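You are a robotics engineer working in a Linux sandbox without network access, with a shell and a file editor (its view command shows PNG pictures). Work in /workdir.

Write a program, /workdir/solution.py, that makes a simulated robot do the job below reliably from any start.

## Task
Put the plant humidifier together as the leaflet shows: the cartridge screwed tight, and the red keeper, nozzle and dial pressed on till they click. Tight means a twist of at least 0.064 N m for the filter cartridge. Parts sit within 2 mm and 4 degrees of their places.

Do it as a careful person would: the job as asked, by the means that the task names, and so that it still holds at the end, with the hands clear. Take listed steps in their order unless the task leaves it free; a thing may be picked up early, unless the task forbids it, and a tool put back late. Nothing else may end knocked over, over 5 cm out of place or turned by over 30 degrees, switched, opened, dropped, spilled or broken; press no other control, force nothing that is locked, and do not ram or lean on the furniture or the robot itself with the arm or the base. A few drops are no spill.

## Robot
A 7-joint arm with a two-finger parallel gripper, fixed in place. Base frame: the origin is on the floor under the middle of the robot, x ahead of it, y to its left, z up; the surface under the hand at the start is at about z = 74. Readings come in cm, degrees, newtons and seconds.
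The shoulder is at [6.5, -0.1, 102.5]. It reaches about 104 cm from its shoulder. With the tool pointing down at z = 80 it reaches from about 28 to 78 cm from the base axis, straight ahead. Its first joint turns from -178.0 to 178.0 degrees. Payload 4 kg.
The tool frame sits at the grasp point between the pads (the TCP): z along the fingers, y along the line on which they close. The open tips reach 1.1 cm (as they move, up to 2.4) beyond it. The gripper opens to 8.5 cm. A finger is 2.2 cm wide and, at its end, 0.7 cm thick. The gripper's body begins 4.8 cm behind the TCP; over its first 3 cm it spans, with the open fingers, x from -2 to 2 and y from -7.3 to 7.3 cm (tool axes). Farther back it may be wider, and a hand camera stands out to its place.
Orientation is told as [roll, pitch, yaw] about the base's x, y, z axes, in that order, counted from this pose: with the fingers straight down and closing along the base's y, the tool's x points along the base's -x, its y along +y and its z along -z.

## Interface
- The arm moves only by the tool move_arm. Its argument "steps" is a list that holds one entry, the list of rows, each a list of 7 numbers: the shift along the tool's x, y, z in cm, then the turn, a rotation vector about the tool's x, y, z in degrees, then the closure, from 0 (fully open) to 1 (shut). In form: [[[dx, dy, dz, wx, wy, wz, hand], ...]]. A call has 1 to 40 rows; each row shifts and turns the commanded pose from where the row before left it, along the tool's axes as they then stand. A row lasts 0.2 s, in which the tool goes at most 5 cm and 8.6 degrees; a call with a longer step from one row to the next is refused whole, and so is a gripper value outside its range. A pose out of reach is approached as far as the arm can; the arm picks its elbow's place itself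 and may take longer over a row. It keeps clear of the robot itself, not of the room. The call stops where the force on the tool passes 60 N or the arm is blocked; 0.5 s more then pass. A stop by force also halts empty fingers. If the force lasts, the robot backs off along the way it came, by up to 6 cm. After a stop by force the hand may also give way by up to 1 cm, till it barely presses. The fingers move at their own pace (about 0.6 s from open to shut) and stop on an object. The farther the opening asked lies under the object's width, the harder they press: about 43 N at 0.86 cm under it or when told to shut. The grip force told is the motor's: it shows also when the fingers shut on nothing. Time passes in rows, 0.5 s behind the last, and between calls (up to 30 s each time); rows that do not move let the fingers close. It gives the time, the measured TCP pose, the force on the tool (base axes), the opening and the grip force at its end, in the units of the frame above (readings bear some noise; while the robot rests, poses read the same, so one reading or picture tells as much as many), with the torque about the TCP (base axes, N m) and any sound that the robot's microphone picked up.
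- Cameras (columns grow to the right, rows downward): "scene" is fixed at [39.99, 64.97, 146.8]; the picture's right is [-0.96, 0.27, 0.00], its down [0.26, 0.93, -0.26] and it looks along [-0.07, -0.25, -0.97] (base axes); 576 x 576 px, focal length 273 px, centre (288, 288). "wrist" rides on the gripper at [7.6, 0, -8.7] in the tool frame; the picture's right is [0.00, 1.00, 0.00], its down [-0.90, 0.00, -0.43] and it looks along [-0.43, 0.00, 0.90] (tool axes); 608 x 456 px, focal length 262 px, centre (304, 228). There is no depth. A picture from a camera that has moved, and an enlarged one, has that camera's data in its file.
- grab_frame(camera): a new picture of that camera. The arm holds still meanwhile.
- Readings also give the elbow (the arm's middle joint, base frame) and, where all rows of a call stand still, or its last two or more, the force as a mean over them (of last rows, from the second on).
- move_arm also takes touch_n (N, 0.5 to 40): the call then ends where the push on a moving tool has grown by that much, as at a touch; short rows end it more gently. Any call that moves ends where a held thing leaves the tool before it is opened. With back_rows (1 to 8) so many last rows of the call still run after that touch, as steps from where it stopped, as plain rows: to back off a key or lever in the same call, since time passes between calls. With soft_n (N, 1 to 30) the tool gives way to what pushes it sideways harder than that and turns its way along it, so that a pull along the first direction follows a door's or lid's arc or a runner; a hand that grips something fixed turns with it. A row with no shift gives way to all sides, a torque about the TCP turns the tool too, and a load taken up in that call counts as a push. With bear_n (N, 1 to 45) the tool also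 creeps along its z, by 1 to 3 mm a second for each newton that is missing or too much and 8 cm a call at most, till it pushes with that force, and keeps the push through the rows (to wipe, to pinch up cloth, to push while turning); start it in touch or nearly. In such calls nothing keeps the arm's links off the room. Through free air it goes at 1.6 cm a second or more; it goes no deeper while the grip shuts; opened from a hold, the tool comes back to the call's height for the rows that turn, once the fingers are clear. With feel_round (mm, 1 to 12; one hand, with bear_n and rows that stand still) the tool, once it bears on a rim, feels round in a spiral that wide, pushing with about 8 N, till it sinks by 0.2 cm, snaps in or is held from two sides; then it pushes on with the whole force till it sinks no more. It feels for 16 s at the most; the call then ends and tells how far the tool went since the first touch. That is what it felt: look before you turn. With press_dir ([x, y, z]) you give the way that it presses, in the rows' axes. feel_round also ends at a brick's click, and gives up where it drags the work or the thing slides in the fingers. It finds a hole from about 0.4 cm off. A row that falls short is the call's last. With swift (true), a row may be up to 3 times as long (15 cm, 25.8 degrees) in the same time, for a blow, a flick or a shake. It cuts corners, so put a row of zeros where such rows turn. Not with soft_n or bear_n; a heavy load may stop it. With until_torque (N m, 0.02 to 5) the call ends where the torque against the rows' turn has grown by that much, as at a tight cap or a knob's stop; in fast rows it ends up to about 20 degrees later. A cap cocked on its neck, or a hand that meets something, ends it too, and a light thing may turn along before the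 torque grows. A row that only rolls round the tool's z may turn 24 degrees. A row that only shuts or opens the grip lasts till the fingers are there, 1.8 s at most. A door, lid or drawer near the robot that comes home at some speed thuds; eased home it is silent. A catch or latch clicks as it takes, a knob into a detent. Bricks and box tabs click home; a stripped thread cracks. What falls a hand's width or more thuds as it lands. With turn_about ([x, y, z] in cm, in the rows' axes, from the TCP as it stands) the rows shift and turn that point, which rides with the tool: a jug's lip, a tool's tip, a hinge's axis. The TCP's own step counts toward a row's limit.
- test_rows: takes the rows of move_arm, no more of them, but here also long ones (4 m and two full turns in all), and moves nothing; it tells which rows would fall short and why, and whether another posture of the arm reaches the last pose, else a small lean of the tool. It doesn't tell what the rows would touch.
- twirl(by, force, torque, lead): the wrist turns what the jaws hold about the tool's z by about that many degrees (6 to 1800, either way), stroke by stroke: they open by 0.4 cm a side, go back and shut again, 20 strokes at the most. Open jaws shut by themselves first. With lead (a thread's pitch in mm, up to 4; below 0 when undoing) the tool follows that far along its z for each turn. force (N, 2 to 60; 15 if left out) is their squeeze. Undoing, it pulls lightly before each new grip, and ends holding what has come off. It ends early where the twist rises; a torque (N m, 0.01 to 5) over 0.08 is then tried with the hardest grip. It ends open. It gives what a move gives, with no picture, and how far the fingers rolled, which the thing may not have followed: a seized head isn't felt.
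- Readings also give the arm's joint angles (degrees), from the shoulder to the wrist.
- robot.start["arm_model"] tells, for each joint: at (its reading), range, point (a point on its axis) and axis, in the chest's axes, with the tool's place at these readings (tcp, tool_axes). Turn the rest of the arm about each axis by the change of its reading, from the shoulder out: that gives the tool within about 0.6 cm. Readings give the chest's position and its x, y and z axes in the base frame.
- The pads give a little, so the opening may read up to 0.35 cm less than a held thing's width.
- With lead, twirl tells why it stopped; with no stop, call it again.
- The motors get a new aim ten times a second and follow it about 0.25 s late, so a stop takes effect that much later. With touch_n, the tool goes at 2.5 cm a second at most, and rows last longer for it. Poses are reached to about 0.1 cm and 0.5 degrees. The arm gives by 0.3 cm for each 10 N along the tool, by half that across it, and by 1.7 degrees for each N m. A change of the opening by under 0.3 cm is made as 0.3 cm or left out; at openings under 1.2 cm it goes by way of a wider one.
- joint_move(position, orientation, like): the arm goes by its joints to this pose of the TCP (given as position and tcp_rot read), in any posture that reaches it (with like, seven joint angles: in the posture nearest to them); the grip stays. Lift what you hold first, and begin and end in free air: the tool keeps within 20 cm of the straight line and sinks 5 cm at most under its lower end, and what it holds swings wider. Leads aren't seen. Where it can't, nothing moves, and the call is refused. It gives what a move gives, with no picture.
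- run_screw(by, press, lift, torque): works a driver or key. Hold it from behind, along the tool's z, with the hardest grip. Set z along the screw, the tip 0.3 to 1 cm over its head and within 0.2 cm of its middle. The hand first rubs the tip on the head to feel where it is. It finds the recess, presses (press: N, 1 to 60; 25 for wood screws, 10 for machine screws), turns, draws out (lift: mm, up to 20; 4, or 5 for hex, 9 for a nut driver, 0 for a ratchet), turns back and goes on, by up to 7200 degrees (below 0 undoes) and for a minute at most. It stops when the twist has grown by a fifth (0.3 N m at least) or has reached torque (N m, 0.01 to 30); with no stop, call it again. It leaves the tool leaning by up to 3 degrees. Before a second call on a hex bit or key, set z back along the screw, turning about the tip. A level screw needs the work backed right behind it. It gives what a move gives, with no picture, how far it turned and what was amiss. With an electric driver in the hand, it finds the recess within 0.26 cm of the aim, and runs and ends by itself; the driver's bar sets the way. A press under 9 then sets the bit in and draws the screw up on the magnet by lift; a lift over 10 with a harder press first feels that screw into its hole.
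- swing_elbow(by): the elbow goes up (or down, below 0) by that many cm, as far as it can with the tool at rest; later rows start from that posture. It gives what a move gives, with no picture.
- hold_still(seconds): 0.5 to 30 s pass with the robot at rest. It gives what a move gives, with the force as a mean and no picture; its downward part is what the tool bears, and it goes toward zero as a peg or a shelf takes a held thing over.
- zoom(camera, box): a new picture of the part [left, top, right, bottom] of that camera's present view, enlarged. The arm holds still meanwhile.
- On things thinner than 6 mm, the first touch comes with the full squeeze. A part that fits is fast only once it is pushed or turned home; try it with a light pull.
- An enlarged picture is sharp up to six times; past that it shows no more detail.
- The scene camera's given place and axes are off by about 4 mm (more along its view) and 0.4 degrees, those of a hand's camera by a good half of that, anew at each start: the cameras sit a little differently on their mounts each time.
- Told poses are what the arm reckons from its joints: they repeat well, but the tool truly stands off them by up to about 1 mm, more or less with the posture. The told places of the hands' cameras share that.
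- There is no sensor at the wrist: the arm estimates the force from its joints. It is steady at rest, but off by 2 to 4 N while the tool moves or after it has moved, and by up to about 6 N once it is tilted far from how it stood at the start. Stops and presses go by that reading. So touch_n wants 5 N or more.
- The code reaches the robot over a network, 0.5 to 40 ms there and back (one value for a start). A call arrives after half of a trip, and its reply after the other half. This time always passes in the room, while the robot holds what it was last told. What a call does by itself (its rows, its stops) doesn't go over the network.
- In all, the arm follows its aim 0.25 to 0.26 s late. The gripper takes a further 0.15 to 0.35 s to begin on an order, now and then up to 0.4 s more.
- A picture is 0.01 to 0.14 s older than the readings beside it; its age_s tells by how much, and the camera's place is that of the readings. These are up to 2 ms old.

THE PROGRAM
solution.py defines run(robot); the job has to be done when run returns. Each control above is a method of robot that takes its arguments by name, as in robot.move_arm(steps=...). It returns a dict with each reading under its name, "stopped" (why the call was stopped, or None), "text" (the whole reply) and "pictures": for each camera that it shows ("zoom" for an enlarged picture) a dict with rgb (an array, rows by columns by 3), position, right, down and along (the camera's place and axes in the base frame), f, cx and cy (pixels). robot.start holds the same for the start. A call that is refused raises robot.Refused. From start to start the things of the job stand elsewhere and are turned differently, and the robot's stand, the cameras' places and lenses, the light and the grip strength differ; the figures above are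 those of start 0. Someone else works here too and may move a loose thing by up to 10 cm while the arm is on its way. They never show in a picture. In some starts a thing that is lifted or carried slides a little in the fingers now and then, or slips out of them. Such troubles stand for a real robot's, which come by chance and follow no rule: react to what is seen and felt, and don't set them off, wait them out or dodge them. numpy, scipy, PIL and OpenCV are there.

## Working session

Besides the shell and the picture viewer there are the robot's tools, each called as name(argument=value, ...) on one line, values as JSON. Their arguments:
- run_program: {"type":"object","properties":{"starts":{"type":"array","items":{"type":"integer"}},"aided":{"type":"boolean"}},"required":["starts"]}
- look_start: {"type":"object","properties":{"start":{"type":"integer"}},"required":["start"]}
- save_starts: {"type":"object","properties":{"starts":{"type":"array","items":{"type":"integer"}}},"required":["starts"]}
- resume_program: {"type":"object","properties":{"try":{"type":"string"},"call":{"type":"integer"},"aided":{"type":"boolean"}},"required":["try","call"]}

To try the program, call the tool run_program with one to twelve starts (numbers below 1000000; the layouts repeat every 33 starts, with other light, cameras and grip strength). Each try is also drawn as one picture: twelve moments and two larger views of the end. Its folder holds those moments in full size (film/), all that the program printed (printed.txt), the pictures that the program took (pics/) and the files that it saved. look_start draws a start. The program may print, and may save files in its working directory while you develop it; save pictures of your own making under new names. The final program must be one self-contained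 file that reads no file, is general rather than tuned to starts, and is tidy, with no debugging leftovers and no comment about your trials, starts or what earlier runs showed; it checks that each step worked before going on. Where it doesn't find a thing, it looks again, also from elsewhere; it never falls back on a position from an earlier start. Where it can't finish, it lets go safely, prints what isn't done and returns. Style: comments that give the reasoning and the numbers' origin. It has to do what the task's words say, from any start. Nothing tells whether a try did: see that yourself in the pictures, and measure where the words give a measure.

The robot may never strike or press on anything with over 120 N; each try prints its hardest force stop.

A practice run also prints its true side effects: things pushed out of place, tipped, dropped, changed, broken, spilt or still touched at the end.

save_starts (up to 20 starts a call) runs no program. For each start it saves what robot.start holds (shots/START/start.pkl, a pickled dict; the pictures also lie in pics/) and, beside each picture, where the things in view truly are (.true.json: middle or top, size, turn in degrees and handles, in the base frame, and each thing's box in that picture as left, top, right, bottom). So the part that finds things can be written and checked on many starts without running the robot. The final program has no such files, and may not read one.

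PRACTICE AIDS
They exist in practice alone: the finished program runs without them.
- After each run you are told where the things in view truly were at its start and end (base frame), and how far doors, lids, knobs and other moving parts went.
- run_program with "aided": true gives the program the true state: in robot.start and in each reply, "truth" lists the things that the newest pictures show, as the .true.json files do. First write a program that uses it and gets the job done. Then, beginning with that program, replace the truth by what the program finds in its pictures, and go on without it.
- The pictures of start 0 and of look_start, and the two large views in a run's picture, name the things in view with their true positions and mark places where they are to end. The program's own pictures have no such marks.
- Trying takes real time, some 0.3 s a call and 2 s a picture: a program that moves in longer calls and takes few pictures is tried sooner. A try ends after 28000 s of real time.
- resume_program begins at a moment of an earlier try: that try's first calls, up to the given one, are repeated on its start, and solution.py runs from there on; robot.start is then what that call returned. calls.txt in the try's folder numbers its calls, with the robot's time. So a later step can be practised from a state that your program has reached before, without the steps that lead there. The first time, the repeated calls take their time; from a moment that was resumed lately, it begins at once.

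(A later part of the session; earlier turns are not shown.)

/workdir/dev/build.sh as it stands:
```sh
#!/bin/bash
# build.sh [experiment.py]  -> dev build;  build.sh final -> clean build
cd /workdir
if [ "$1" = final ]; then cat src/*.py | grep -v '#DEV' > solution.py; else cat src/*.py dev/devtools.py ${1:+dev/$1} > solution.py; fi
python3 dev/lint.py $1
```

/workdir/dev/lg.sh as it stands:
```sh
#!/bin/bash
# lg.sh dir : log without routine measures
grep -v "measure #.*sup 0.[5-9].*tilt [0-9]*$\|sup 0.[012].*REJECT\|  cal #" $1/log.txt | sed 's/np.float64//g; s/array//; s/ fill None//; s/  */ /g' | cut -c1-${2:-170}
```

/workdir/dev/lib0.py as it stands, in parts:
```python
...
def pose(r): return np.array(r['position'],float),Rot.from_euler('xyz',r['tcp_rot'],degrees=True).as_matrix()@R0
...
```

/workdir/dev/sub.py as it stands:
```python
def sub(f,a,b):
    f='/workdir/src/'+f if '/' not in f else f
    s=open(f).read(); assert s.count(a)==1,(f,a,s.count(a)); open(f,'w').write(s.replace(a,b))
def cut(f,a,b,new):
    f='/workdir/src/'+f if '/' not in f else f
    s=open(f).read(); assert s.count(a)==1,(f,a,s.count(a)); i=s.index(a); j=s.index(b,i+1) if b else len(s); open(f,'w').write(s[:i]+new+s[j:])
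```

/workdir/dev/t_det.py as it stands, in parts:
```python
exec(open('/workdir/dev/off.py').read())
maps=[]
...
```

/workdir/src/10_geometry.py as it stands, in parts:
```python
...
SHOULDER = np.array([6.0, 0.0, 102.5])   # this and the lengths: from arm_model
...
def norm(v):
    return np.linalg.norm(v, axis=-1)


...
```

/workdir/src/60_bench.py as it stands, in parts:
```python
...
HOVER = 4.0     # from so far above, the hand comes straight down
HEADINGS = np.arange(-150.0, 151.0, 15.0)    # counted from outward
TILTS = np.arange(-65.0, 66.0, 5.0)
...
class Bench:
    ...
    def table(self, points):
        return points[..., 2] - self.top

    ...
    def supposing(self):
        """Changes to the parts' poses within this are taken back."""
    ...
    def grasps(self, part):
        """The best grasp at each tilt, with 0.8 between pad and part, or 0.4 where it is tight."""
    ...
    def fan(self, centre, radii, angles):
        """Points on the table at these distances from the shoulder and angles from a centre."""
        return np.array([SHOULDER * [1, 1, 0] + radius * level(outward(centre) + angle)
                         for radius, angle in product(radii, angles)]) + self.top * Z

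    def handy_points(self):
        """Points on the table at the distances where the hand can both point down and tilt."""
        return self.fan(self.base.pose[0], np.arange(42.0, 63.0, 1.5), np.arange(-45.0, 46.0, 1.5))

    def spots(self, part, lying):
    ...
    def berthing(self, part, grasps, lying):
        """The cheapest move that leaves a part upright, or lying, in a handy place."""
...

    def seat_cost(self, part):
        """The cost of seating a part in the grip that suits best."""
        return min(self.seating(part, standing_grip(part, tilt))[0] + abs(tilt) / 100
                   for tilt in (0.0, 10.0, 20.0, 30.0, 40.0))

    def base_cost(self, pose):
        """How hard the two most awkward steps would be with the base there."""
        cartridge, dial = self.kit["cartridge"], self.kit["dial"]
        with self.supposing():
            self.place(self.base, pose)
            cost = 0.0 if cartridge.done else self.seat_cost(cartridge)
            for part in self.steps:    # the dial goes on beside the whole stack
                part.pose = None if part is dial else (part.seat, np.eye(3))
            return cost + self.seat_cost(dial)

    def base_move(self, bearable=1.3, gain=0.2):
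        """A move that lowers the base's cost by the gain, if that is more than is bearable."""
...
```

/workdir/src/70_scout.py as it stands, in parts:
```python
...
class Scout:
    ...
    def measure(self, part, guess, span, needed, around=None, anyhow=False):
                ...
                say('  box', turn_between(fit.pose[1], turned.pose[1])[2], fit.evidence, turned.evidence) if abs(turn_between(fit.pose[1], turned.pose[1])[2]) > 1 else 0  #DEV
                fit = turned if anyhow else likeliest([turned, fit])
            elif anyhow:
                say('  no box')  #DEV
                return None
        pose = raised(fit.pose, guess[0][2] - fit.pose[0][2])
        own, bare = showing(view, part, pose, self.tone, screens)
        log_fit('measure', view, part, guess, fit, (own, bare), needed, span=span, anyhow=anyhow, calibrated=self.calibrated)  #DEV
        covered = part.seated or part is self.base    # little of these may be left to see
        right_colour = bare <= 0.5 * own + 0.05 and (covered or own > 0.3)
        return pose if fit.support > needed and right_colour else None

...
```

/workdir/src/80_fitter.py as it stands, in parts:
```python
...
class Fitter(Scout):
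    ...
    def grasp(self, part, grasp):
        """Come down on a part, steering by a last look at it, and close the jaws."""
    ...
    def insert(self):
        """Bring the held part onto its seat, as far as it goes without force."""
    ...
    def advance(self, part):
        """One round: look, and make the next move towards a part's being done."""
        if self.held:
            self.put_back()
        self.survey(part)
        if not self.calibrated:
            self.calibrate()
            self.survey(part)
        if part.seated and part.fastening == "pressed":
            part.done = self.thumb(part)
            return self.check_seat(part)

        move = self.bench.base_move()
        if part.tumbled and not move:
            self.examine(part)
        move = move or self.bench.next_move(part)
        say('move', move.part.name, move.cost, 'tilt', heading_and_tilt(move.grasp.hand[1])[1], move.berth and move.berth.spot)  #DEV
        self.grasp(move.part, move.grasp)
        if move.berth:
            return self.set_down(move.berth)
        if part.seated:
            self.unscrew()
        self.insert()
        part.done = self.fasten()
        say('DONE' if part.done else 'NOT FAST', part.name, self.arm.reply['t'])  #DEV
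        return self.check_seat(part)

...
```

View /workdir/runs/023_start4/film.png

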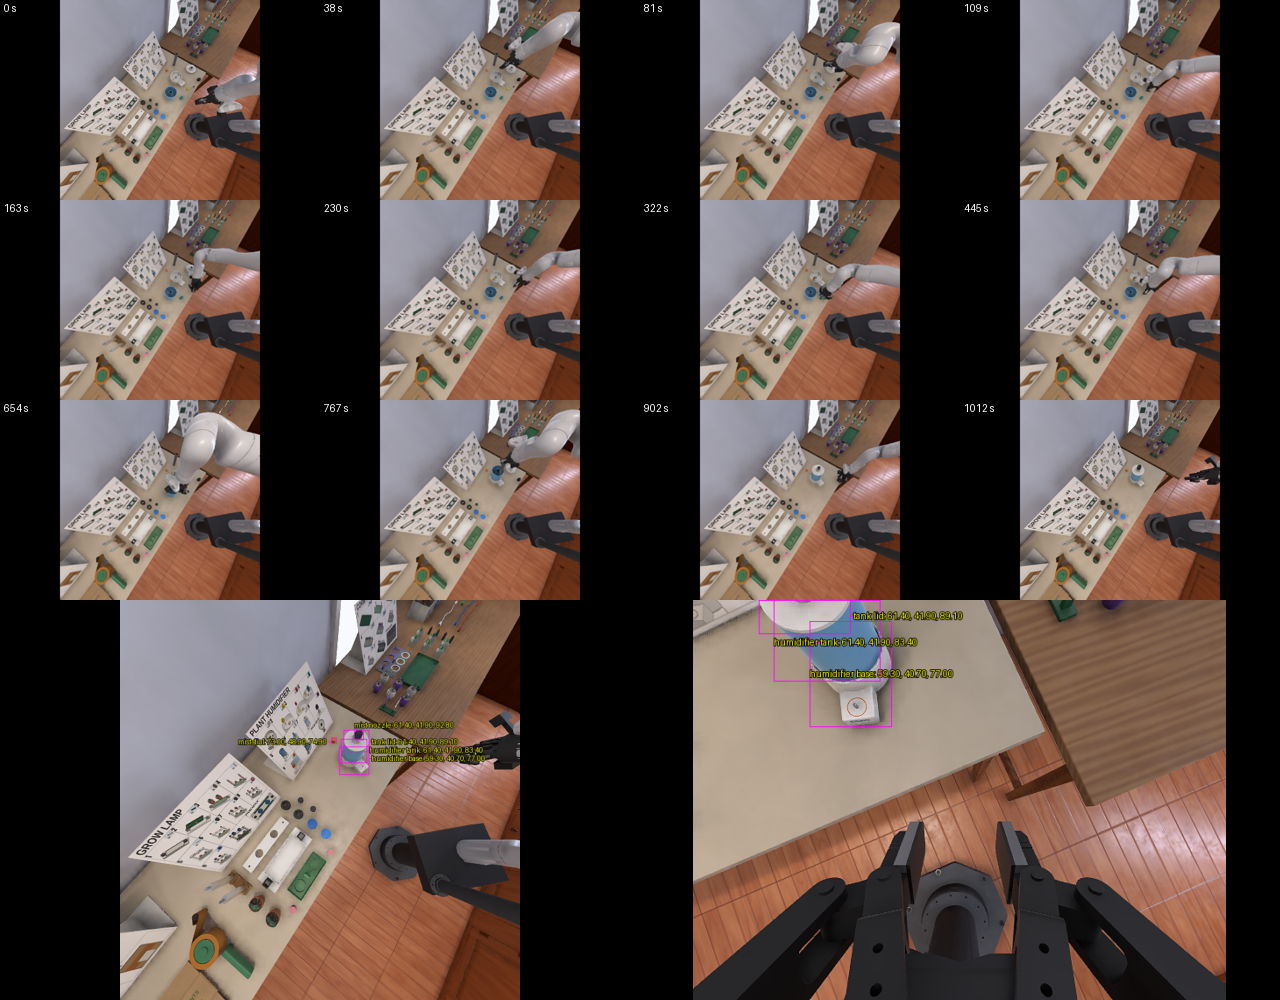

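```bash
cd /workdir && dev/lg.sh runs/023_start1 200 | grep -v "  down\|  press\|  above\| [<>] \| across\|grip #\| peek\| took" | head -70; echo; tail -45 runs/023_start1/log.txt | cut -c1-190 | sed 's/  */ /g'; grep -h "TRUTH moved" runs/0{18,19,20,23}*/log.txt | sed 's/  */ /g' | sort | uniq | head -40
```

```text
 9 straightened [25.9, -4.7, 1.4, 123.4, 0.3, 31.2, -0.4]
 10 station 24.51 41.84 -0.16 missing ['base', 'float ring', 'keeper', 'cartridge', 'tank', 'pipe', 'lid', 'nozzle', 'dial']
 11 box 43.54 360.83 650.22
 14 measure #5 tank sup 0.46 fill 0.82/0.01 moved [ 0. -0.2 -0.24] turn 0.0 ERR [ 0.05 -0.05 -0.24] ang 0 tilt 0
 20 station 41.92 52.03 0.08 missing ['keeper', 'pipe']
 25 station 40.90 61.98 -0.25 missing []
 46 mount [-0.1 -0.03 -0.09 0.03 0.05 -0.61 0.01 -0.12 0.02] resid 0.04
 49 station 40.79 51.95 -0.19 missing []
 58 move base 0.27 tilt 0.00 [51.76 33.98 73.91]
 87 set down base [-0.01 -0.02 0.05] drop 0.00 load 0.20
 94 station 26.14 51.94 45.46 missing []
 102 move float ring 0.76 tilt 5.00 None
 110 TRUTH moved humidifier tank [41.9, 45.9, 79.0] [37.1, 51.5, 79.0] last seen at call 107
 110 glance tank
 111 TROUBLE the tank has been moved
 114 station 44.43 42.06 0.02 missing ['tank']
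 125 station 62.69 62.00 -45.09 missing ['keeper']
 126 move float ring 0.51 tilt 0.00 None
 156 above [-0.03 -0.01 0.41]
 158 down [ 0.03 -0. 0.78] [ 0.6 -0.5 -1. ] False
 162 DONE float ring 237.90
 166 station 44.63 52.01 -0.23 missing []
 182 move keeper 0.68 tilt 5.00 None
 210 above [-0.02 -0.02 0.45]
 212 down [-0.01 -0.01 0.62] [-1.1 0.7 0. ] True
 214 press 10.00 8.14 0.14 [2.8 0. 3. ] False
 216 press 10.00 8.02 0.02 [1.4 0.8 7.7] True
 222 DONE keeper 320.00
 226 station 22.79 51.74 45.01 missing []
 239 move cartridge 0.26 tilt -10.00 [32.99 34.12 73.91]
 260 set down cartridge [0.01 0.03 0.01] drop 0.14 load -0.20
 267 station 25.33 51.78 45.27 missing []
 274 move cartridge 1.02 tilt 40.00 [32.99 34.11 73.91]
 300 set down cartridge [-0.07 0.03 0.1 ] drop 0.00 load 0.60
 308 station 41.02 52.00 -45.37 missing []
 313 move cartridge 0.30 tilt 0.00 None
 318 glance base
 344 above [-0.01 0.04 0.37]
 346 down [-0. 0.08 0.75] [-0.8 -1. 0.4] True
 348 press 10.00 8.18 0.42 [1.3 0.8 3.8] False
 356 DONE cartridge 618.90
 360 station 43.63 51.81 0.17 missing []
 361 box -2.81 531.23 612.20
 374 move tank 0.00 tilt 0.00 None
 403 above [0.03 0.04 0.37]
 405 down [0.01 0.04 0.03] [ 0.1 -1. 1.8] True
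 411 DONE tank 691.90
 415 station 15.55 51.99 90.15 missing []
 420 move pipe 0.52 tilt 25.00 None
 456 above [0.02 0.03 0.37]
 459 down [ 0.1 -0. 0.06] [-2.4 1.5 2.9] False
 465 DONE pipe 771.70
 472 straightened [15.7, -4.3, 2.1, 122.9, 0.1, 31.5, 0.3]
 473 station 13.78 41.98 0.18 missing []
 477 move lid 0.16 tilt 0.00 None
 513 above [-0.05 -0.02 0.4 ]
 515 down [0.02 0.1 0.07] [-1.5 -0.6 1.2] True
 519 DONE lid 849.90
 526 straightened [1.0, 17.9, 0.1, 96.9, -32.8, 55.2, 79.0]
 527 station 18.48 51.98 44.87 missing []
 530 move nozzle 0.58 tilt -5.00 None
 560 above [0.02 0.01 0.38]
 562 down [-0.03 0.03 0.87] [0.2 1.1 0.8] True
 564 press 10.00 20.94 0.74 [0.4 0.7 7.5] False
 566 press 11.50 20.90 0.70 [ 0.6 0.4 11.5] False
 568 press 16.00 20.87 0.67 [ 0.3 -0.1 14.3] False
 570 press 20.50 20.75 0.55 [ 0.7 0.2 19. ] False
 572 press 25.00 20.68 0.48 [ 0.9 0.1 23.9] False
 574 press 29.50 20.15 -0.05 [ 0. 0. 22.6] True
 580 DONE nozzle 933.10

 583 across 8 [ 37. -5. 17. 124. 5. 31. -5.] off [19. -1. 17. 1. 5. 0. -5.]
 584 station 18.48 41.83 -0.23 missing []
 585 measure #172 base sup 0.85 fill 0.35/0.00 moved [-0. -0.07 0. ] turn 0.4 ERR [ 0.01 0.12 -0.09] ang 1 tilt 0
 586 measure #173 dial sup 0.74 fill 0.99/0.00 moved [-0.05 -0.13 0. ] turn 0.0 ERR [-0.05 -0.05 -0.09] ang 0 tilt 0
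 586 move dial 0.75 tilt -25.00 None
 590 across 15 [ 27. 33. 27. 72. -37. 89. -62.] off [ 15. 1. 27. 0. -12. 6. 9.]
 597 measure #176 dial sup 0.56 fill 1.00/0.00 moved [0. 0.1 0. ] turn 0.0 ERR [-0.04 0.05 -0.09] ang 0 tilt 0
 603 took dial 2.55 38.80 miss [-0.01 -0.02 0.06]
 603 peek 0 0 2
 606 across 34 [ 40. 30. -25. 99. 45. 58. 74.] off [-17. 3. -25. -1. 13. 7. -11.]
 612 grip #178 dial sup 0.63 fill None moved [ 0.11 -0.08 0.04] turn 0.2 ERR [ 0.15 -0.17 -0.08] ang 0 tilt 0
 613 measure #179 base sup 0.75 fill 0.15/0.14 moved [ 0.18 -0.21 0. ] turn -0.5 ERR [ 0.19 -0.09 -0.09] ang 1 tilt 0 REJECT
 613 TROUBLE the base is no longer where it was
 616 across 34 [ 27. 33. 25. 74. -36. 88. -61.] off [ 14. 1. 25. 1. -12. 5. 9.]
 622 grip #181 dial sup 0.64 fill None moved [ 0.01 -0.04 0.02] turn 0.2 ERR [-0.11 0.16 -0.04] ang 0 tilt 0
 626 set down dial [ 0.04 -0.09 0.04] drop 0.00 load -0.60
 634 station 40.57 41.84 -0.37 missing ['base', 'float ring', 'keeper', 'cartridge', 'tank', 'pipe', 'lid', 'nozzle']
 635 measure #183 dial sup 0.75 fill 0.99/0.00 moved [ 0.21 -0.32 0. ] turn 0.0 ERR [ 0.06 -0.17 -0.09] ang 0 tilt 0
 636 box -175.82 161.00 284.95
 636 measure #184 base sup 0.78 fill 0.34/0.03 moved [-0.16 0.33 0. ] turn -175.8 ERR [ 0.15 0.07 -0.09] ang 1 tilt 0
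 636 move dial 0.74 tilt -25.00 None
 645 measure #187 dial sup 0.68 fill 1.00/0.00 moved [-0.14 0.2 0. ] turn 0.0 ERR [-0.08 0.03 -0.09] ang 0 tilt 0
 651 took dial 2.60 38.70 miss [-0.01 -0.03 -0.05]
 651 peek 0 0 2
 654 across 32 [ 39. 29. -26. 97. 44. 60. 76.] off [-18. 3. -26. -1. 13. 7. -11.]
 660 grip #189 dial sup 0.64 fill None moved [ 0. -0.04 0.08] turn 0.3 ERR [ 0.02 -0.1 -0.11] ang 0 tilt 0
 661 measure #190 base sup 0.78 fill 0.13/0.08 moved [-0. -0.15 0. ] turn -0.4 ERR [ 0.14 -0.08 -0.09] ang 1 tilt 0
 666 grip #191 dial sup 0.76 fill None moved [-0.07 0.03 0.03] turn 0.1 ERR [ 0.01 -0.13 -0.03] ang 0 tilt 0
 676 above [-0.05 -0.02 0.4 ]
 678 down [-0.06 -0.01 0.84] [-0.6 -0.8 -1.5] True
 680 press 10.00 5.87 0.18 [2.4 3.5 2.1] False
 682 press 10.00 5.85 0.16 [-0.2 0.3 10.6] False
 684 press 14.50 5.85 0.16 [ 0.8 -0.2 13.9] False
 686 press 19.00 5.84 0.15 [ 1.3 0.7 18.7] False
 688 press 23.50 5.84 0.15 [ 0.3 0.1 22.4] False
 689 < 1122.40 [42.58, 33.18, 79.63] [0.5, -25.1, -18.3] F [1.8, 1.1, 26.2] M [-0.06, 0.18, -0.15] w 2.55 38.80 ['heard: snap']
 690 press 28.00 5.72 0.03 [ 0.7 1.1 26.3] True
 696 DONE dial 1133.20
 697 measure #192 dial sup 0.77 fill 0.99/0.00 moved [-0.11 -0.13 0. ] turn 0.0 ERR [-0.05 -0.08 -0.14] ang 0 tilt 0
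 701 station 54.09 51.75 -44.74 missing []
 702 measure #194 base sup 0.83 fill 0.25/0.17 moved [-0.07 -0.1 0. ] turn 0.6 ERR [ 0.18 -0.12 -0.09] ang 0 tilt 0
 703 measure #195 lid sup 0.82 fill 0.90/0.00 moved [-0.11 0.08 0. ] turn 0.0 ERR [ 0.06 -0.17 -0.09] ang 0 tilt 0
 704 measure #196 nozzle sup 0.73 fill 0.96/0.00 moved [-0.06 0.04 0. ] turn 0.0 ERR [ 0.12 -0.11 -0.04] ang 0 tilt 0
 705 measure #197 dial sup 0.77 fill 0.92/0.00 moved [0.03 0.02 0. ] turn 0.0 ERR [ 0.03 -0.11 -0.14] ang 0 tilt 0
 708 END t 1149.20 cpu 81
 110 TRUTH moved humidifier tank [41.9, 45.9, 79.0] [37.1, 51.5, 79.0] last seen at call 107
 121 TRUTH moved humidifier tank [28.3, 64.7, 79.0] [36.1, 68.4, 79.0] last seen at call 118
 244 TRUTH moved filter cartridge [39.1, 40.7, 75.3] [47.5, 40.1, 75.3] last seen at call 235
 370 TRUTH moved humidifier base [52.0, 38.2, 77.0] [51.8, 39.7, 77.0] last seen at call 352
 379 TRUTH moved humidifier tank [44.0, 51.6, 79.0] [46.7, 49.2, 79.0] last seen at call 366
 411 TRUTH moved mist nozzle [53.7, 23.9, 75.3] [57.3, 15.4, 75.3] last seen at call 408
 570 TRUTH moved humidifier base [50.3, 32.9, 77.0] [51.2, 30.3, 77.0] last seen at call 559
 573 TRUTH moved mist dial [51.4, 23.4, 74.9] [49.4, 15.4, 74.9] last seen at call 570
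 69 TRUTH moved float ring [38.9, 36.6, 74.7] [44.7, 36.6, 74.7] last seen at call 60
 96 TRUTH moved float ring [47.4, 32.1, 74.7] [44.1, 27.2, 74.7] last seen at call 83grep: runs/019*/log.txt: No such file or directory
```

```bash
cd /workdir && cat > /tmp/ed.py <<'E'
import sys; sys.path.insert(0,'/workdir/dev')
from sub import *
sub('60_bench.py','''    def seat_cost(self, part):''','''    def fetching(self, current):
        """A move that brings a later part near, if the growing stack would bar the way to it."""
        for count, part in enumerate(self.steps):
            if part is current or part.seated or not part.pose or not self.kit["cartridge"].done:
                continue
            with self.supposing():
                self.stack(self.steps[:count])
                barred = norm((part.middle - SHOULDER)[:2]) > HANDY[1] + 1.0 and not any(
                    grasp.cost < 0.9 for grasp in self.grasps(part))
            move = barred and self.berthing(part, self.grasps(part), part.lying)
            if move:
                return move
        return None

    def stack(self, parts):
        for part in parts:
            part.pose = part.seat, np.eye(3)

    def seat_cost(self, part):''')
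sub('60_bench.py','''            for part in self.steps:    # the dial goes on beside the whole stack
                part.pose = None if part is dial else (part.seat, np.eye(3))
''','''            self.stack(self.steps)    # the dial goes on beside the whole stack
            dial.pose = None
''')
sub('60_bench.py','''        """Points on the table at the distances where the hand can both point down and tilt."""
        return self.fan(self.base.pose[0], np.arange(42.0, 63.0, 1.5), np.arange(-45.0, 46.0, 1.5))
''','''        return self.fan(self.base.pose[0], np.arange(*HANDY, 1.5), np.arange(-45.0, 46.0, 1.5))
''')
sub('60_bench.py','''HEADINGS = np''','''HANDY = (42.0, 63.0)    # between these distances from the shoulder it may both point down and tilt
HEADINGS = np''')
sub('80_fitter.py','move = self.bench.base_move()','move = self.bench.base_move() or self.bench.fetching(part)')
sub('70_scout.py','''        covered = part.seated or part is self.base    # little of these may be left to see
        right_colour = bare <= 0.5 * own + 0.05 and (covered or own > 0.3)
''','''        # Little of the work may be left to see, and the base's shaded wall looks like the table.
        right_colour = bare <= 0.5 * own + 0.05 and (own > 0.3 or part.seated or part is self.base)
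        right_colour |= part is self.base and fit.support > 0.65
''')
E
python3 /tmp/ed.py && dev/build.sh
```

```text
NO ATTR view __dict__ 1979
```

run_program(starts=[4,7,9,10,11,12], aided=true)

```text
start 4: the program ran to its end; ended at 1039 s after 639 calls; force stops 0; side effects: none; picture: runs/024_start4/film.png
truly, at the start (base frame, cm): humidifier base middle [59.1, 40.4, 77.0], turned -55.0 degrees; float ring middle [47.4, 32.1, 74.7], turned 11.0 degrees; humidifier tank middle [44.0, 51.6, 79.0], turned 37.0 degrees; mist pipe middle [78.8, 39.3, 81.5], turned 164.0 degrees; tank lid middle [70.1, 22.1, 75.4], turned 27.0 degrees; float keeper middle [48.8, 25.0, 74.7], turned 151.0 degrees; filter cartridge middle [39.1, 40.7, 75.3], turned -57.0 degrees; mist nozzle middle [55.7, 17.6, 75.3], turned -159.0 degrees; mist dial middle [73.0, 48.9, 74.9], turned 161.0 degrees; heat sink middle [24.1, 62.0, 75.5], turned 135.0 degrees; light module middle [15.8, 61.4, 74.9], turned 135.0 degrees; heat sink middle [29.6, 67.5, 75.5], turned 135.0 degrees; thumb knob middle [36.6, 66.0, 75.3], turned 135.0 degrees; lamp shade middle [34.9, 73.1, 76.2], turned 135.0 degrees
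truly, at the end (base frame, cm): humidifier base middle [58.9, 40.2, 77.0], turned -56.0 degrees; humidifier tank middle [60.9, 41.5, 83.4], turned 29.0 degrees; tank lid middle [60.9, 41.5, 89.1], turned 55.0 degrees; mist nozzle middle [60.9, 41.5, 92.8], turned 159.0 degrees; mist dial middle [53.6, 36.6, 77.8], turned -153.0 degrees
At the cartridge: the cartridge is not where it seemed to be.
The humidifier is put together.

start 7: the program ran to its end; ended at 978 s after 606 calls; force stops 0; side effects: none; picture: runs/024_start7/film.png
truly, at the start (base frame, cm): humidifier base middle [44.0, 39.4, 77.0], turned -46.0 degrees; float ring middle [31.4, 29.5, 74.7], turned 160.0 degrees; humidifier tank middle [29.2, 53.5, 79.0], turned 84.0 degrees; mist pipe middle [67.6, 38.9, 81.5], turned 110.0 degrees; tank lid middle [57.6, 28.3, 75.4], turned 120.0 degrees; float keeper middle [58.0, 44.1, 74.7], turned -7.0 degrees; filter cartridge middle [39.8, 47.8, 75.3], turned -51.0 degrees; mist nozzle middle [74.6, 44.1, 75.3], turned -25.0 degrees; mist dial middle [46.2, 25.2, 74.9], turned 173.0 degrees; heat sink middle [10.0, 62.0, 75.5], turned 135.0 degrees; light module middle [1.7, 61.4, 74.9], turned 135.0 degrees; heat sink middle [15.5, 67.5, 75.5], turned 135.0 degrees; thumb knob middle [22.4, 66.0, 75.3], turned 135.0 degrees; lamp shade middle [20.8, 73.1, 76.2], turned 135.0 degrees; thumb knob middle [27.7, 71.3, 75.3], turned 135.0 degrees
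truly, at the end (base frame, cm): humidifier base middle [40.9, 36.8, 77.0], turned -94.0 degrees; humidifier tank middle [43.3, 36.7, 83.4], turned 61.0 degrees; mist pipe middle [43.3, 36.6, 84.9], turned 122.0 degrees; tank lid middle [43.3, 36.6, 89.1], turned 130.0 degrees; mist nozzle middle [43.3, 36.6, 92.8], turned 1.0 degrees; mist dial middle [34.5, 37.2, 77.8], turned -17.0 degrees; heat sink middle [10.0, 62.0, 75.5], turned 135.0 degrees; thumb knob middle [22.4, 66.0, 75.3], turned 135.0 degrees; heat sink middle [15.5, 67.5, 75.5], turned 135.0 degrees; light module middle [1.7, 61.4, 74.9], turned 135.0 degrees
At the lid: the lid has been moved.
The humidifier is put together.

start 9: the program ran to its end; ended at 882 s after 543 calls; force stops 0; side effects: none; picture: runs/024_start9/film.png
truly, at the start (base frame, cm): humidifier base middle [42.6, 46.4, 77.0], turned 144.0 degrees; float ring middle [25.2, 48.9, 74.7], turned -151.0 degrees; humidifier tank middle [32.4, 64.0, 79.0], turned 31.0 degrees; mist pipe middle [69.1, 40.4, 81.5], turned 142.0 degrees; tank lid middle [52.2, 34.3, 75.4], turned 133.0 degrees; float keeper middle [13.7, 60.3, 74.7], turned -103.0 degrees; filter cartridge middle [33.7, 30.1, 75.3], turned -24.0 degrees; mist nozzle middle [40.5, 24.4, 75.3], turned 133.0 degrees; mist dial middle [49.1, 22.2, 74.9], turned 71.0 degrees; white name label middle [67.9, 14.8, 78.7], turned -45.0 degrees; purple corm cup middle [72.7, 7.2, 77.6], turned -125.0 degrees; purple name label middle [72.1, 19.1, 78.7], turned -45.0 degrees; label holder middle [70.0, 17.0, 75.5], turned -45.0 degrees; white corm cup middle [78.5, 1.4, 77.6], turned 135.0 degrees; white corm cup middle [79.1, 13.6, 77.6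], turned 175.0 degrees; purple corm cup middle [84.9, 7.8, 77.6], turned -85.0 degrees
truly, at the end (base frame, cm): humidifier base middle [35.8, 42.9, 77.0], turned -85.0 degrees; humidifier tank middle [38.1, 43.1, 83.4], turned 16.0 degrees; mist pipe middle [38.1, 43.1, 84.9], turned 131.0 degrees; tank lid middle [38.1, 43.1, 89.1], turned 152.0 degrees; mist nozzle middle [38.1, 43.1, 92.8], turned 151.0 degrees; mist dial middle [29.4, 42.3, 77.8], turned -165.0 degrees; heat sink middle [6.4, 65.5, 75.5], turned 135.0 degrees; thumb knob middle [18.9, 69.5, 75.3], turned 135.0 degrees; light module middle [-1.8, 64.9, 74.9], turned 135.0 degrees; heat sink middle [12.0, 71.1, 75.5], turned 135.0 degrees
The humidifier is put together.

start 10: the program ran to its end; ended at 1035 s after 640 calls; force stops 1, the hardest at 60 N; side effects: none; picture: runs/024_start10/film.png
truly, at the start (base frame, cm): humidifier base middle [48.0, 44.6, 77.0], turned -36.0 degrees; float ring middle [33.3, 40.6, 74.7], turned -15.0 degrees; humidifier tank middle [36.8, 61.7, 79.0], turned -117.0 degrees; mist pipe middle [69.4, 35.0, 81.5], turned 104.0 degrees; tank lid middle [59.9, 26.6, 75.4], turned -63.0 degrees; float keeper middle [47.5, 23.5, 74.7], turned -151.0 degrees; filter cartridge middle [56.7, 37.4, 75.3], turned -140.0 degrees; mist nozzle middle [63.6, 43.2, 75.3], turned -164.0 degrees; mist dial middle [37.4, 35.1, 74.9], turned 161.0 degrees; heat sink middle [13.5, 65.5, 75.5], turned 135.0 degrees; thumb knob middle [26.0, 69.5, 75.3], turned 135.0 degrees; heat sink middle [19.0, 71.1, 75.5], turned 135.0 degrees
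truly, at the end (base frame, cm): humidifier base middle [48.1, 44.6, 77.0], turned -37.0 degrees; humidifier tank middle [49.5, 46.5, 83.4], turned -134.0 degrees; mist pipe middle [49.5, 46.5, 84.9], turned 123.0 degrees; tank lid middle [49.5, 46.5, 89.1], turned -41.0 degrees; mist nozzle middle [49.5, 46.5, 92.8], turned -153.0 degrees; mist dial middle [44.2, 39.5, 77.8], turned 36.0 degrees; heat sink middle [13.5, 65.5, 75.5], turned 135.0 degrees
At the tank: the tank slipped out of the fingers.
At the dial: the dial slipped out of the fingers.
The humidifier is put together.

start 11: the program ran to its end; ended at 940 s after 573 calls; force stops 0; side effects: none; picture: runs/024_start11/film.png
truly, at the start (base frame, cm): humidifier base middle [55.2, 46.7, 77.0], turned -34.0 degrees; float ring middle [42.5, 29.3, 74.7], turned 74.0 degrees; humidifier tank middle [36.0, 59.1, 79.0], turned 58.0 degrees; mist pipe middle [67.5, 36.3, 81.5], turned 168.0 degrees; tank lid middle [59.7, 28.7, 75.4], turned -128.0 degrees; float keeper middle [48.8, 33.0, 74.7], turned 21.0 degrees; filter cartridge middle [44.0, 36.4, 75.3], turned -46.0 degrees; mist nozzle middle [69.8, 45.2, 75.3], turned -149.0 degrees; mist dial middle [35.1, 34.0, 74.9], turned -2.0 degrees
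truly, at the end (base frame, cm): humidifier base middle [33.8, 44.5, 77.0], turned -85.0 degrees; humidifier tank middle [36.2, 44.6, 83.4], turned 52.0 degrees; mist pipe middle [36.2, 44.7, 84.9], turned -167.0 degrees; tank lid middle [36.2, 44.6, 89.1], turned -99.0 degrees; mist nozzle middle [36.2, 44.7, 92.8], turned -128.0 degrees; mist dial middle [27.5, 43.9, 77.8], turned -151.0 degrees; heat sink middle [13.5, 65.5, 75.5], turned 135.0 degrees; light module middle [5.2, 64.9, 74.9], turned 135.0 degrees; heat sink middle [19.0, 71.1, 75.5], turned 135.0 degrees; thumb knob middle [26.0, 69.5, 75.3], turned 135.0 degrees
The humidifier is put together.

start 12: the program ran to its end; ended at 957 s after 669 calls; force stops 0; side effects: none; picture: runs/024_start12/film.png
truly, at the start (base frame, cm): humidifier base middle [40.0, 39.3, 77.0], turned -40.0 degrees; float ring middle [43.9, 27.5, 74.7], turned 135.0 degrees; humidifier tank middle [26.4, 52.9, 79.0], turned 160.0 degrees; mist pipe middle [55.3, 21.5, 81.5], turned 157.0 degrees; tank lid middle [51.6, 31.6, 75.4], turned 135.0 degrees; float keeper middle [27.2, 34.8, 74.7], turned -112.0 degrees; filter cartridge middle [36.2, 18.7, 75.3], turned -18.0 degrees; mist nozzle middle [47.6, 12.0, 75.3], turned -158.0 degrees; mist dial middle [41.1, 16.1, 74.9], turned -163.0 degrees; white name label middle [67.9, 7.8, 78.7], turned -45.0 degrees; purple name label middle [72.1, 12.0, 78.7], turned -45.0 degrees; label holder middle [70.0, 9.9, 75.5], turned -45.0 degrees; purple corm cup middle [72.7, 0.1, 77.6], turned -125.0 degrees
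truly, at the end (base frame, cm): humidifier base middle [37.8, 41.6, 77.0], turned -85.0 degrees; float ring middle [39.9, 45.0, 78.1], turned -159.0 degrees; humidifier tank middle [26.4, 52.9, 79.0], turned 160.0 degrees; mist pipe middle [55.3, 21.5, 81.5], turned 157.0 degrees; tank lid middle [51.6, 31.6, 75.4], turned 135.0 degrees; float keeper middle [39.9, 45.0, 79.9], turned -132.0 degrees; filter cartridge middle [39.5, 25.5, 75.3], turned -128.0 degrees; mist nozzle middle [47.6, 12.0, 75.3], turned -158.0 degrees; mist dial middle [41.1, 16.1, 74.9], turned -163.0 degrees; white name label middle [67.9, 7.8, 78.7], turned -45.0 degrees; purple name label middle [72.1, 12.0, 78.7], turned -45.0 degrees
At the float ring: the base slipped out of the fingers.
Not done: cartridge, tank, pipe, lid, nozzle, dial.
```

```bash
cd /workdir && dev/lg.sh runs/024_start12 200 | grep -v "  down\|  press\|  above\| across\| peek" | sed -n 1,75p; echo ======; grep -n "force" runs/024_start10/log.txt | cut -c1-250; grep -B12 -A25 "passed\|60 N" runs/024_start10/log.txt | cut -c1-220 | sed 's/  */ /g' | head -70
```

```text
 11 straightened [32.8, -4.4, -2.6, 123.1, -0.4, 31.1, 0.4]
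 12 station 35.83 41.97 -0.23 missing ['base', 'float ring', 'keeper', 'cartridge', 'tank', 'pipe', 'lid', 'nozzle', 'dial']
 13 box -129.70 484.30 875.38
 24 station 57.51 41.98 -44.86 missing ['keeper']
 31 straightened [45.2, 9.0, -1.4, 108.7, 1.0, 32.4, -1.2]
 32 station 46.46 52.01 -0.41 missing []
 53 mount [ 0.34 -0.04 0.01 0.13 -0.17 -0.42 0.14 0.05 0.01] resid 0.04
 56 station 41.05 42.18 0.15 missing []
 65 move base 0.26 tilt 0.00 [40.2 41.79 74.01]
 78 took base 2.16 32.10 miss [ 0.03 -0.05 -0.01]
 79 < 113.60 [41.1, 41.42, 82.05] [0.1, -0.2, -56.8] F [0.1, 0.4, -1.2] M [-0.08, 0.15, -0.06] w 1.24 0.10 ['stopped in row 7: the held thing left the tool; the commanded pose is now the measured one'
 80 TROUBLE the base slipped out of the fingers
 83 station 43.43 42.22 0.12 missing ['base']
 91 box -132.87 524.84 856.79
 91 move base 0.25 tilt 0.00 [40.17 41.82 74.01]
 106 took base 2.16 32.50 miss [-0.01 -0.02 -0.02]
 109 grip #44 base sup 0.80 moved [-0.02 0.01 0.01] turn 0.0 ERR [-0.02 -0.03 0.04] ang 1 tilt 0
 113 set down base [0.03 0. 0.03] drop 0.00 load -0.70
 120 station 42.89 42.15 -0.19 missing []
 128 move float ring 0.43 tilt 0.00 None
 147 took float ring 2.16 32.00 miss [-0.04 0.02 -0.02]
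 150 grip #57 float ring sup 0.83 moved [ 0. -0. 0.03] turn 0.0 ERR [ 0.04 -0.09 0.07] ang 0 tilt 0
 156 grip #59 float ring sup 0.85 moved [-0. 0.01 0.02] turn 0.0 ERR [ 0.02 -0.03 0.05] ang 0 tilt 0
 162 above [ 0.03 -0.03 0.38]
 164 down [0.03 0.01 0.78] [-0.6 -1.3 0.6] False
 168 DONE float ring 232.90
 175 straightened [81.7, 18.0, -0.2, 96.7, 32.5, 55.1, -78.9]
 176 station 64.44 52.04 -44.89 missing []
 184 move keeper 0.30 tilt -5.00 None
 199 took keeper 1.40 36.30 miss [-0.03 0.01 0.08]
 202 grip #73 keeper sup 0.88 moved [0.01 0.01 0.02] turn 0.1 ERR [ 0.04 -0.09 0.06] ang 0 tilt 0
 208 grip #75 keeper sup 0.87 moved [0.01 0.01 0.01] turn 0.1 ERR [-0.01 -0.04 -0. ] ang 0 tilt 0
 212 above [-0.02 -0.01 0.36]
 214 down [0.01 0.03 0.14] [-1.7 -1.5 6.2] False
 215 < 294.10 [39.9, 45.04, 82.12] [0.2, -4.5, -127.1] F [-0.5, -0.6, 7.3] M [-0.14, 0.15, 0.16] w 1.40 36.60 ['heard: snap']
 216 press 10.20 8.11 0.03 [-0.5 -1.3 9.1] True
 222 DONE keeper 303.10
 226 station 41.57 42.15 -44.27 missing []
 238 move cartridge 0.43 tilt -15.00 [39.43 25.43 74.01]
 254 took cartridge 2.60 32.00 miss [ 0.08 0.01 -0. ]
 257 grip #88 cartridge sup 0.91 moved [ 0.01 -0.01 0.01] turn 0.2 ERR [-0.03 0.01 -0.01] ang 97 tilt 90
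 261 set down cartridge [ 0.05 -0.03 -0.01] drop 0.03 load 0.60
 268 station 43.38 42.26 0.02 missing []
 275 move cartridge 0.43 tilt -10.00 [39.45 25.39 74.01]
 290 took cartridge 2.52 37.60 miss [-0.04 0.04 -0.01]
 293 grip #100 cartridge sup 0.85 moved [-0.03 0.02 0.01] turn 0.1 ERR [-0.04 0.02 0.08] ang 90 tilt 90
 297 set down cartridge [ 0.06 -0.03 -0.02] drop 0.04 load 0.00
 304 station 43.05 42.11 0.35 missing []
 311 move cartridge 0.43 tilt -10.00 [39.44 25.42 74.01]
 326 took cartridge 2.52 30.80 miss [-0.01 0. -0.02]
 329 grip #112 cartridge sup 0.86 moved [-0.02 0.02 0.01] turn 0.2 ERR [-0.01 0. 0.06] ang 90 tilt 90
 333 set down cartridge [ 0.05 0.05 -0. ] drop 0.05 load 0.20
 340 station 43.31 42.18 0.19 missing []
 347 move cartridge 0.43 tilt -10.00 [39.44 25.41 74.01]
 362 took cartridge 2.52 30.30 miss [-0.03 0.03 0.06]
 365 grip #124 cartridge sup 0.87 moved [-0. 0.01 0.02] turn 0.1 ERR [ 0.01 -0.04 -0.02] ang 90 tilt 90
 369 set down cartridge [-0.01 -0.02 -0.01] drop 0.00 load 0.00
 376 station 43.02 41.83 0.53 missing []
 383 move cartridge 0.43 tilt -10.00 [39.43 25.42 74.01]
 398 took cartridge 2.52 30.30 miss [0.01 0.02 0.05]
 401 grip #136 cartridge sup 0.85 moved [-0.03 0.03 0.02] turn 0.0 ERR [-0.01 0.03 0. ] ang 90 tilt 90
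 405 set down cartridge [ 0.01 -0. 0.02] drop 0.00 load 0.30
 412 station 43.39 42.13 0.11 missing []
 419 move cartridge 0.43 tilt -10.00 [39.45 25.4 74.01]
 434 took cartridge 2.52 37.60 miss [ 0.03 -0.07 0.01]
 437 grip #148 cartridge sup 0.87 moved [-0. 0.01 -0.01] turn 0.1 ERR [ 0. -0. 0.07] ang 90 tilt 90
 441 set down cartridge [ 0.02 -0.02 -0.01] drop 0.00 load 0.50
 448 station 43.19 42.20 0.42 missing []
 455 move cartridge 0.43 tilt -10.00 [39.46 25.39 74.01]
 470 took cartridge 2.52 30.40 miss [-0.04 0.03 -0.03]
 473 grip #160 cartridge sup 0.86 moved [-0.02 0.03 0.02] turn 0.1 ERR [-0.06 0.02 0.06] ang 90 tilt 90
 477 set down cartridge [-0.02 0.03 0.06] drop 0.07 load 0.30
 484 station 42.96 42.07 0.69 missing []
 491 move cartridge 0.43 tilt -10.00 [39.43 25.43 74.01]
 506 took cartridge 2.52 30.50 miss [ 0.01 0.06 -0.02]
======
112: 267    > twirl {'by': 360, 'force': 20, 'torque': 0.078, 'lead': 1.5}
114: 268    > twirl {'by': 360, 'force': 20, 'torque': 0.078, 'lead': 1.5}
116: 269    > twirl {'by': 360, 'force': 20, 'torque': 0.078, 'lead': 1.5}
118: 270    > twirl {'by': 30, 'force': 30, 'torque': 0.11, 'lead': 1.5}
221: 540    < 874.60 [49.93, 47.04, 96.63] [-0.1, 6.3, -132.8] F [-0.2, 0.1, 2.1] M [-0.03, 0.17, -0.01] w 0.00 47.00 ['heard: snap', 'stopped in row 5: the force on the tool passed its limit at 60 N (the readings are from after the stop); the comman
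 506 press 17.80 20.96 0.65 [ 0.3 -0.1 17.4] False
 508 press 22.30 20.81 0.50 [ 0. 0.8 21.4] False
 510 press 26.80 20.76 0.46 [-0.3 -0.5 26.1] False
 516 NOT FAST nozzle 845.00
 517 measure #147 nozzle sup 0.67 fill 1.00/0.00 moved [-0.07 -0.1 0. ] turn 0.0 ERR [-0.12 -0.07 -0.43] ang 0 tilt 0
 520 station 46.75 52.33 0.30 missing []
 521 measure #149 base sup 0.86 fill 0.32/0.03 moved [ 0.17 -0.1 0. ] turn -0.2 ERR [-0.02 0.04 0.02] ang 1 tilt 0
 522 measure #150 dial sup 0.76 fill 1.00/0.00 moved [ 0.1 -0.05 0. ] turn 0.0 ERR [-0.05 -0.03 0.02] ang 0 tilt 0
 529 measure #151 nozzle sup 0.64 fill 0.79/0.00 moved [-0.04 -0.06 0. ] turn 0.0 ERR [-0.09 -0.02 -0.43] ang 0 tilt 0
 535 press 10.00 23.08 None [0.5 0.7 8.8] False
 537 press 17.00 23.10 None [ 0.5 0. 15.8] False
 539 press 24.00 23.01 None [ 0.2 0.4 23.2] False
 540 < 874.60 [49.93, 47.04, 96.63] [-0.1, 6.3, -132.8] F [-0.2, 0.1, 2.1] M [-0.03, 0.17, -0.01] w 0.00 47.00 ['heard: snap', 'stopped in row 5: the force on the tool passed its limit at 60 N (the readings are from a
 541 press 31.00 22.62 None [-0.2 -0.4 -0.9] True
 546 measure #152 nozzle sup 0.77 fill 0.77/0.00 moved [-0.01 -0.08 0. ] turn 0.0 ERR [ 0.05 -0.04 0.07] ang 0 tilt 0
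 549 station 47.14 42.30 0.21 missing []
 550 measure #154 base sup 0.89 fill 0.36/0.09 moved [ 0.09 -0. 0. ] turn -0.5 ERR [0.07 0.04 0.02] ang 0 tilt 0
 551 measure #155 dial sup 0.77 fill 1.00/0.00 moved [0.02 0.01 0. ] turn 0.0 ERR [-0.04 -0.02 0.02] ang 0 tilt 0
 551 move dial 0.91 tilt -20.00 None
 560 measure #158 dial sup 0.70 fill 0.95/0.00 moved [0.02 0. 0. ] turn 0.0 ERR [-0.02 -0.02 0.02] ang 0 tilt 0
 566 took dial 2.60 47.30 miss [ 0.03 -0.02 0.03]
 566 peek 0 0 2
 567 < 918.00 [37.45, 36.05, 90.32] [3.5, -12.6, -118.0] F [-0.7, -0.5, 2.3] M [-0.09, 0.16, -0.18] w 1.60 0.00 ['heard: thud', 'stopped in row 24: the held thing left the tool; the commanded pose is now the measured 
 568 TROUBLE the dial slipped out of the fingers
 571 TRUTH moved mist dial [37.4, 35.1, 74.9] [34.0, 37.4, 74.9] last seen at call 560
 571 station 47.82 42.20 0.08 missing ['dial']
 572 measure #160 base sup 0.91 fill 0.34/0.11 moved [0. 0.01 0. ] turn -0.1 ERR [0.07 0.05 0.02] ang 0 tilt 0
 573 measure #161 dial sup 0.85 fill 1.00/0.00 moved [ 0.02 -0.03 0. ] turn 0.0 ERR [-0.01 -0.07 0.02] ang 0 tilt 0
 579 measure #163 dial sup 0.77 fill 0.99/0.00 moved [0.08 0.01 0. ] turn 0.0 ERR [ 0.07 -0.06 0.02] ang 0 tilt 0
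 579 move dial 0.87 tilt -30.00 None
 585 measure #165 dial sup 0.68 fill 0.77/0.00 moved [-0.04 -0.05 0. ] turn 0.0 ERR [ 0.04 -0.11 0.02] ang 0 tilt 0
 591 took dial 2.60 47.80 miss [-0.02 0.01 0.03]
 591 peek 2 45 0
 594 across 27 [ 52. 36. 32. 96. -57. 62. -66.] off [ 20. 2. 32. 1. -18. 12. 14.]
 600 grip #167 dial sup 0.70 fill None moved [-0.01 0.04 0.02] turn 0.5 ERR [-0.01 0.13 -0. ] ang 1 tilt 4
 601 measure #168 base sup 0.56 fill 0.39/0.01 moved [-0.13 0.21 0. ] turn 0.8 ERR [-0.06 0.26 0.02] ang 1 tilt 0
 603 across 1 [ 45. 36. 25. 94. -54. 60. -68.] off [ 16. 1. 25. 1. -15. 9. 11.]
 609 grip #170 dial sup 0.77 fill None moved [ 0.01 -0.05 0.02] turn 0.5 ERR [0. 0.09 0.05] ang 1 tilt 4
```

```bash
cd /workdir && grep -B14 -A8 "TROUBLE" runs/024_start4/log.txt | cut -c1-220 | sed 's/  */ /g'; grep -h "move " runs/024_start{7,11}/log.txt
```

```text
 159 press 10.00 8.14 0.11 [ 0.2 -0.3 10.1] False
 160 < 207.30 [58.9, 44.23, 82.03] [-0.1, 6.3, -139.9] F [2.0, 1.5, 13.1] M [-0.05, 0.26, 0.0] w 1.36 32.90 ['heard: snap']
 161 press 14.50 8.04 0.01 [ 1.9 1.7 11.7] True
 167 DONE keeper 216.80
 168 measure #59 keeper sup 0.83 fill 0.97/0.00 moved [-0.04 -0.02 0. ] turn 0.0 ERR [-0.05 -0.04 -0.01] ang 0 tilt 0
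 170 across 8 [ -4. 32. -24. 77. -14. 56. 60.] off [-14. 2. -24. -1. 16. -4. -11.]
 173 station 24.79 62.00 45.01 missing []
 174 measure #61 base sup 0.78 fill 0.96/0.00 moved [-0.07 -0.02 0. ] turn -0.5 ERR [-0.02 -0.02 -0.01] ang -0 tilt 0
 175 measure #62 cartridge sup 0.84 fill 1.00/0.00 moved [ 0.01 -0.06 0. ] turn 0.1 ERR [-0.07 -0.04 -0.02] ang 0 tilt 90
 176 measure #63 tank sup 0.74 fill 0.84/0.00 moved [ 0.01 -0.08 0. ] turn 0.0 ERR [-0.15 0.08 -0.01] ang 0 tilt 0
 177 measure #64 pipe sup 0.85 fill 0.96/0.00 moved [-0.01 0.07 0. ] turn 0.0 ERR [ 0.02 0.05 -0.01] ang 0 tilt 0
 178 measure #65 dial sup 0.81 fill 1.00/0.00 moved [-0.02 -0.09 0. ] turn 0.0 ERR [ 0.02 0.04 -0.01] ang 0 tilt 0
 184 TRUTH moved filter cartridge [39.1, 40.7, 75.3] [43.5, 32.5, 75.3] last seen at call 181
 184 measure #67 cartridge sup 0.03 fill 0.00/1.00 moved [-0.96 -0.95 0. ] turn 0.0 ERR [-5.43 7.21 0.29] ang 90 tilt 90 REJECT
 184 TROUBLE the cartridge is not where it seemed to be
 187 station 41.46 41.86 -0.06 missing ['cartridge']
 188 measure #69 base sup 0.75 fill 0.69/0.11 moved [0.06 0.01 0. ] turn 0.1 ERR [ 0.03 -0.01 -0.01] ang -0 tilt 0
 189 measure #70 tank sup 0.79 fill 0.92/0.00 moved [0.12 0.02 0. ] turn 0.0 ERR [-0.03 0.1 -0.01] ang 0 tilt 0
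 190 measure #71 lid sup 0.88 fill 0.99/0.01 moved [ 0.11 -0.06 0. ] turn 0.0 ERR [ 0.14 0.04 -0.01] ang 0 tilt 0
 191 measure #72 nozzle sup 0.71 fill 1.00/0.00 moved [ 0.1 -0.05 0. ] turn 0.0 ERR [ 0.06 -0. 0.04] ang 0 tilt 0
 192 measure #73 cartridge sup 0.81 fill 1.00/0.00 moved [0.12 0.02 0. ] turn 0.9 ERR [ 0.08 0.02 -0.02] ang 90 tilt 90
 198 measure #75 cartridge sup 0.81 fill 1.00/0.00 moved [-0.04 0.04 0. ] turn 1.1 ERR [ 0.04 0.06 -0.02] ang 90 tilt 90
 198 move cartridge 1.07 tilt 40.00 [43.29 36.96 73.99]
  67 move base 0.24 tilt 0.00 [43.5  36.74 73.97]
 102 move float ring 0.42 tilt -10.00 None
 146 move keeper 0.28 tilt 5.00 None
 196 move cartridge 0.64 tilt -20.00 [24.74 40.91 73.97]
 239 move cartridge 1.03 tilt 40.00 [24.73 40.92 73.97]
 278 move cartridge 0.25 tilt 0.00 None
 328 move tank 0.00 tilt 0.00 None
 375 move pipe 0.33 tilt 15.00 None
 419 move lid 0.16 tilt 0.00 None
 440 move lid 0.16 tilt 0.00 None
 488 move nozzle 0.73 tilt 25.00 None
 539 move dial 0.61 tilt -20.00 None
  52 move base 0.65 tilt 0.00 [36.15 44.8  74.  ]
  88 move float ring 0.40 tilt 0.00 None
 132 move keeper 0.29 tilt 0.00 None
 188 move cartridge 1.34 tilt -25.00 [46.   26.54 74.  ]
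 229 move cartridge 0.21 tilt 0.00 None
 281 move tank 0.03 tilt 0.00 None
 328 move pipe 0.33 tilt 15.00 None
 375 move lid 0.16 tilt 0.00 None
 418 move nozzle 0.43 tilt 20.00 None
 506 move dial 0.70 tilt -20.00 None
```

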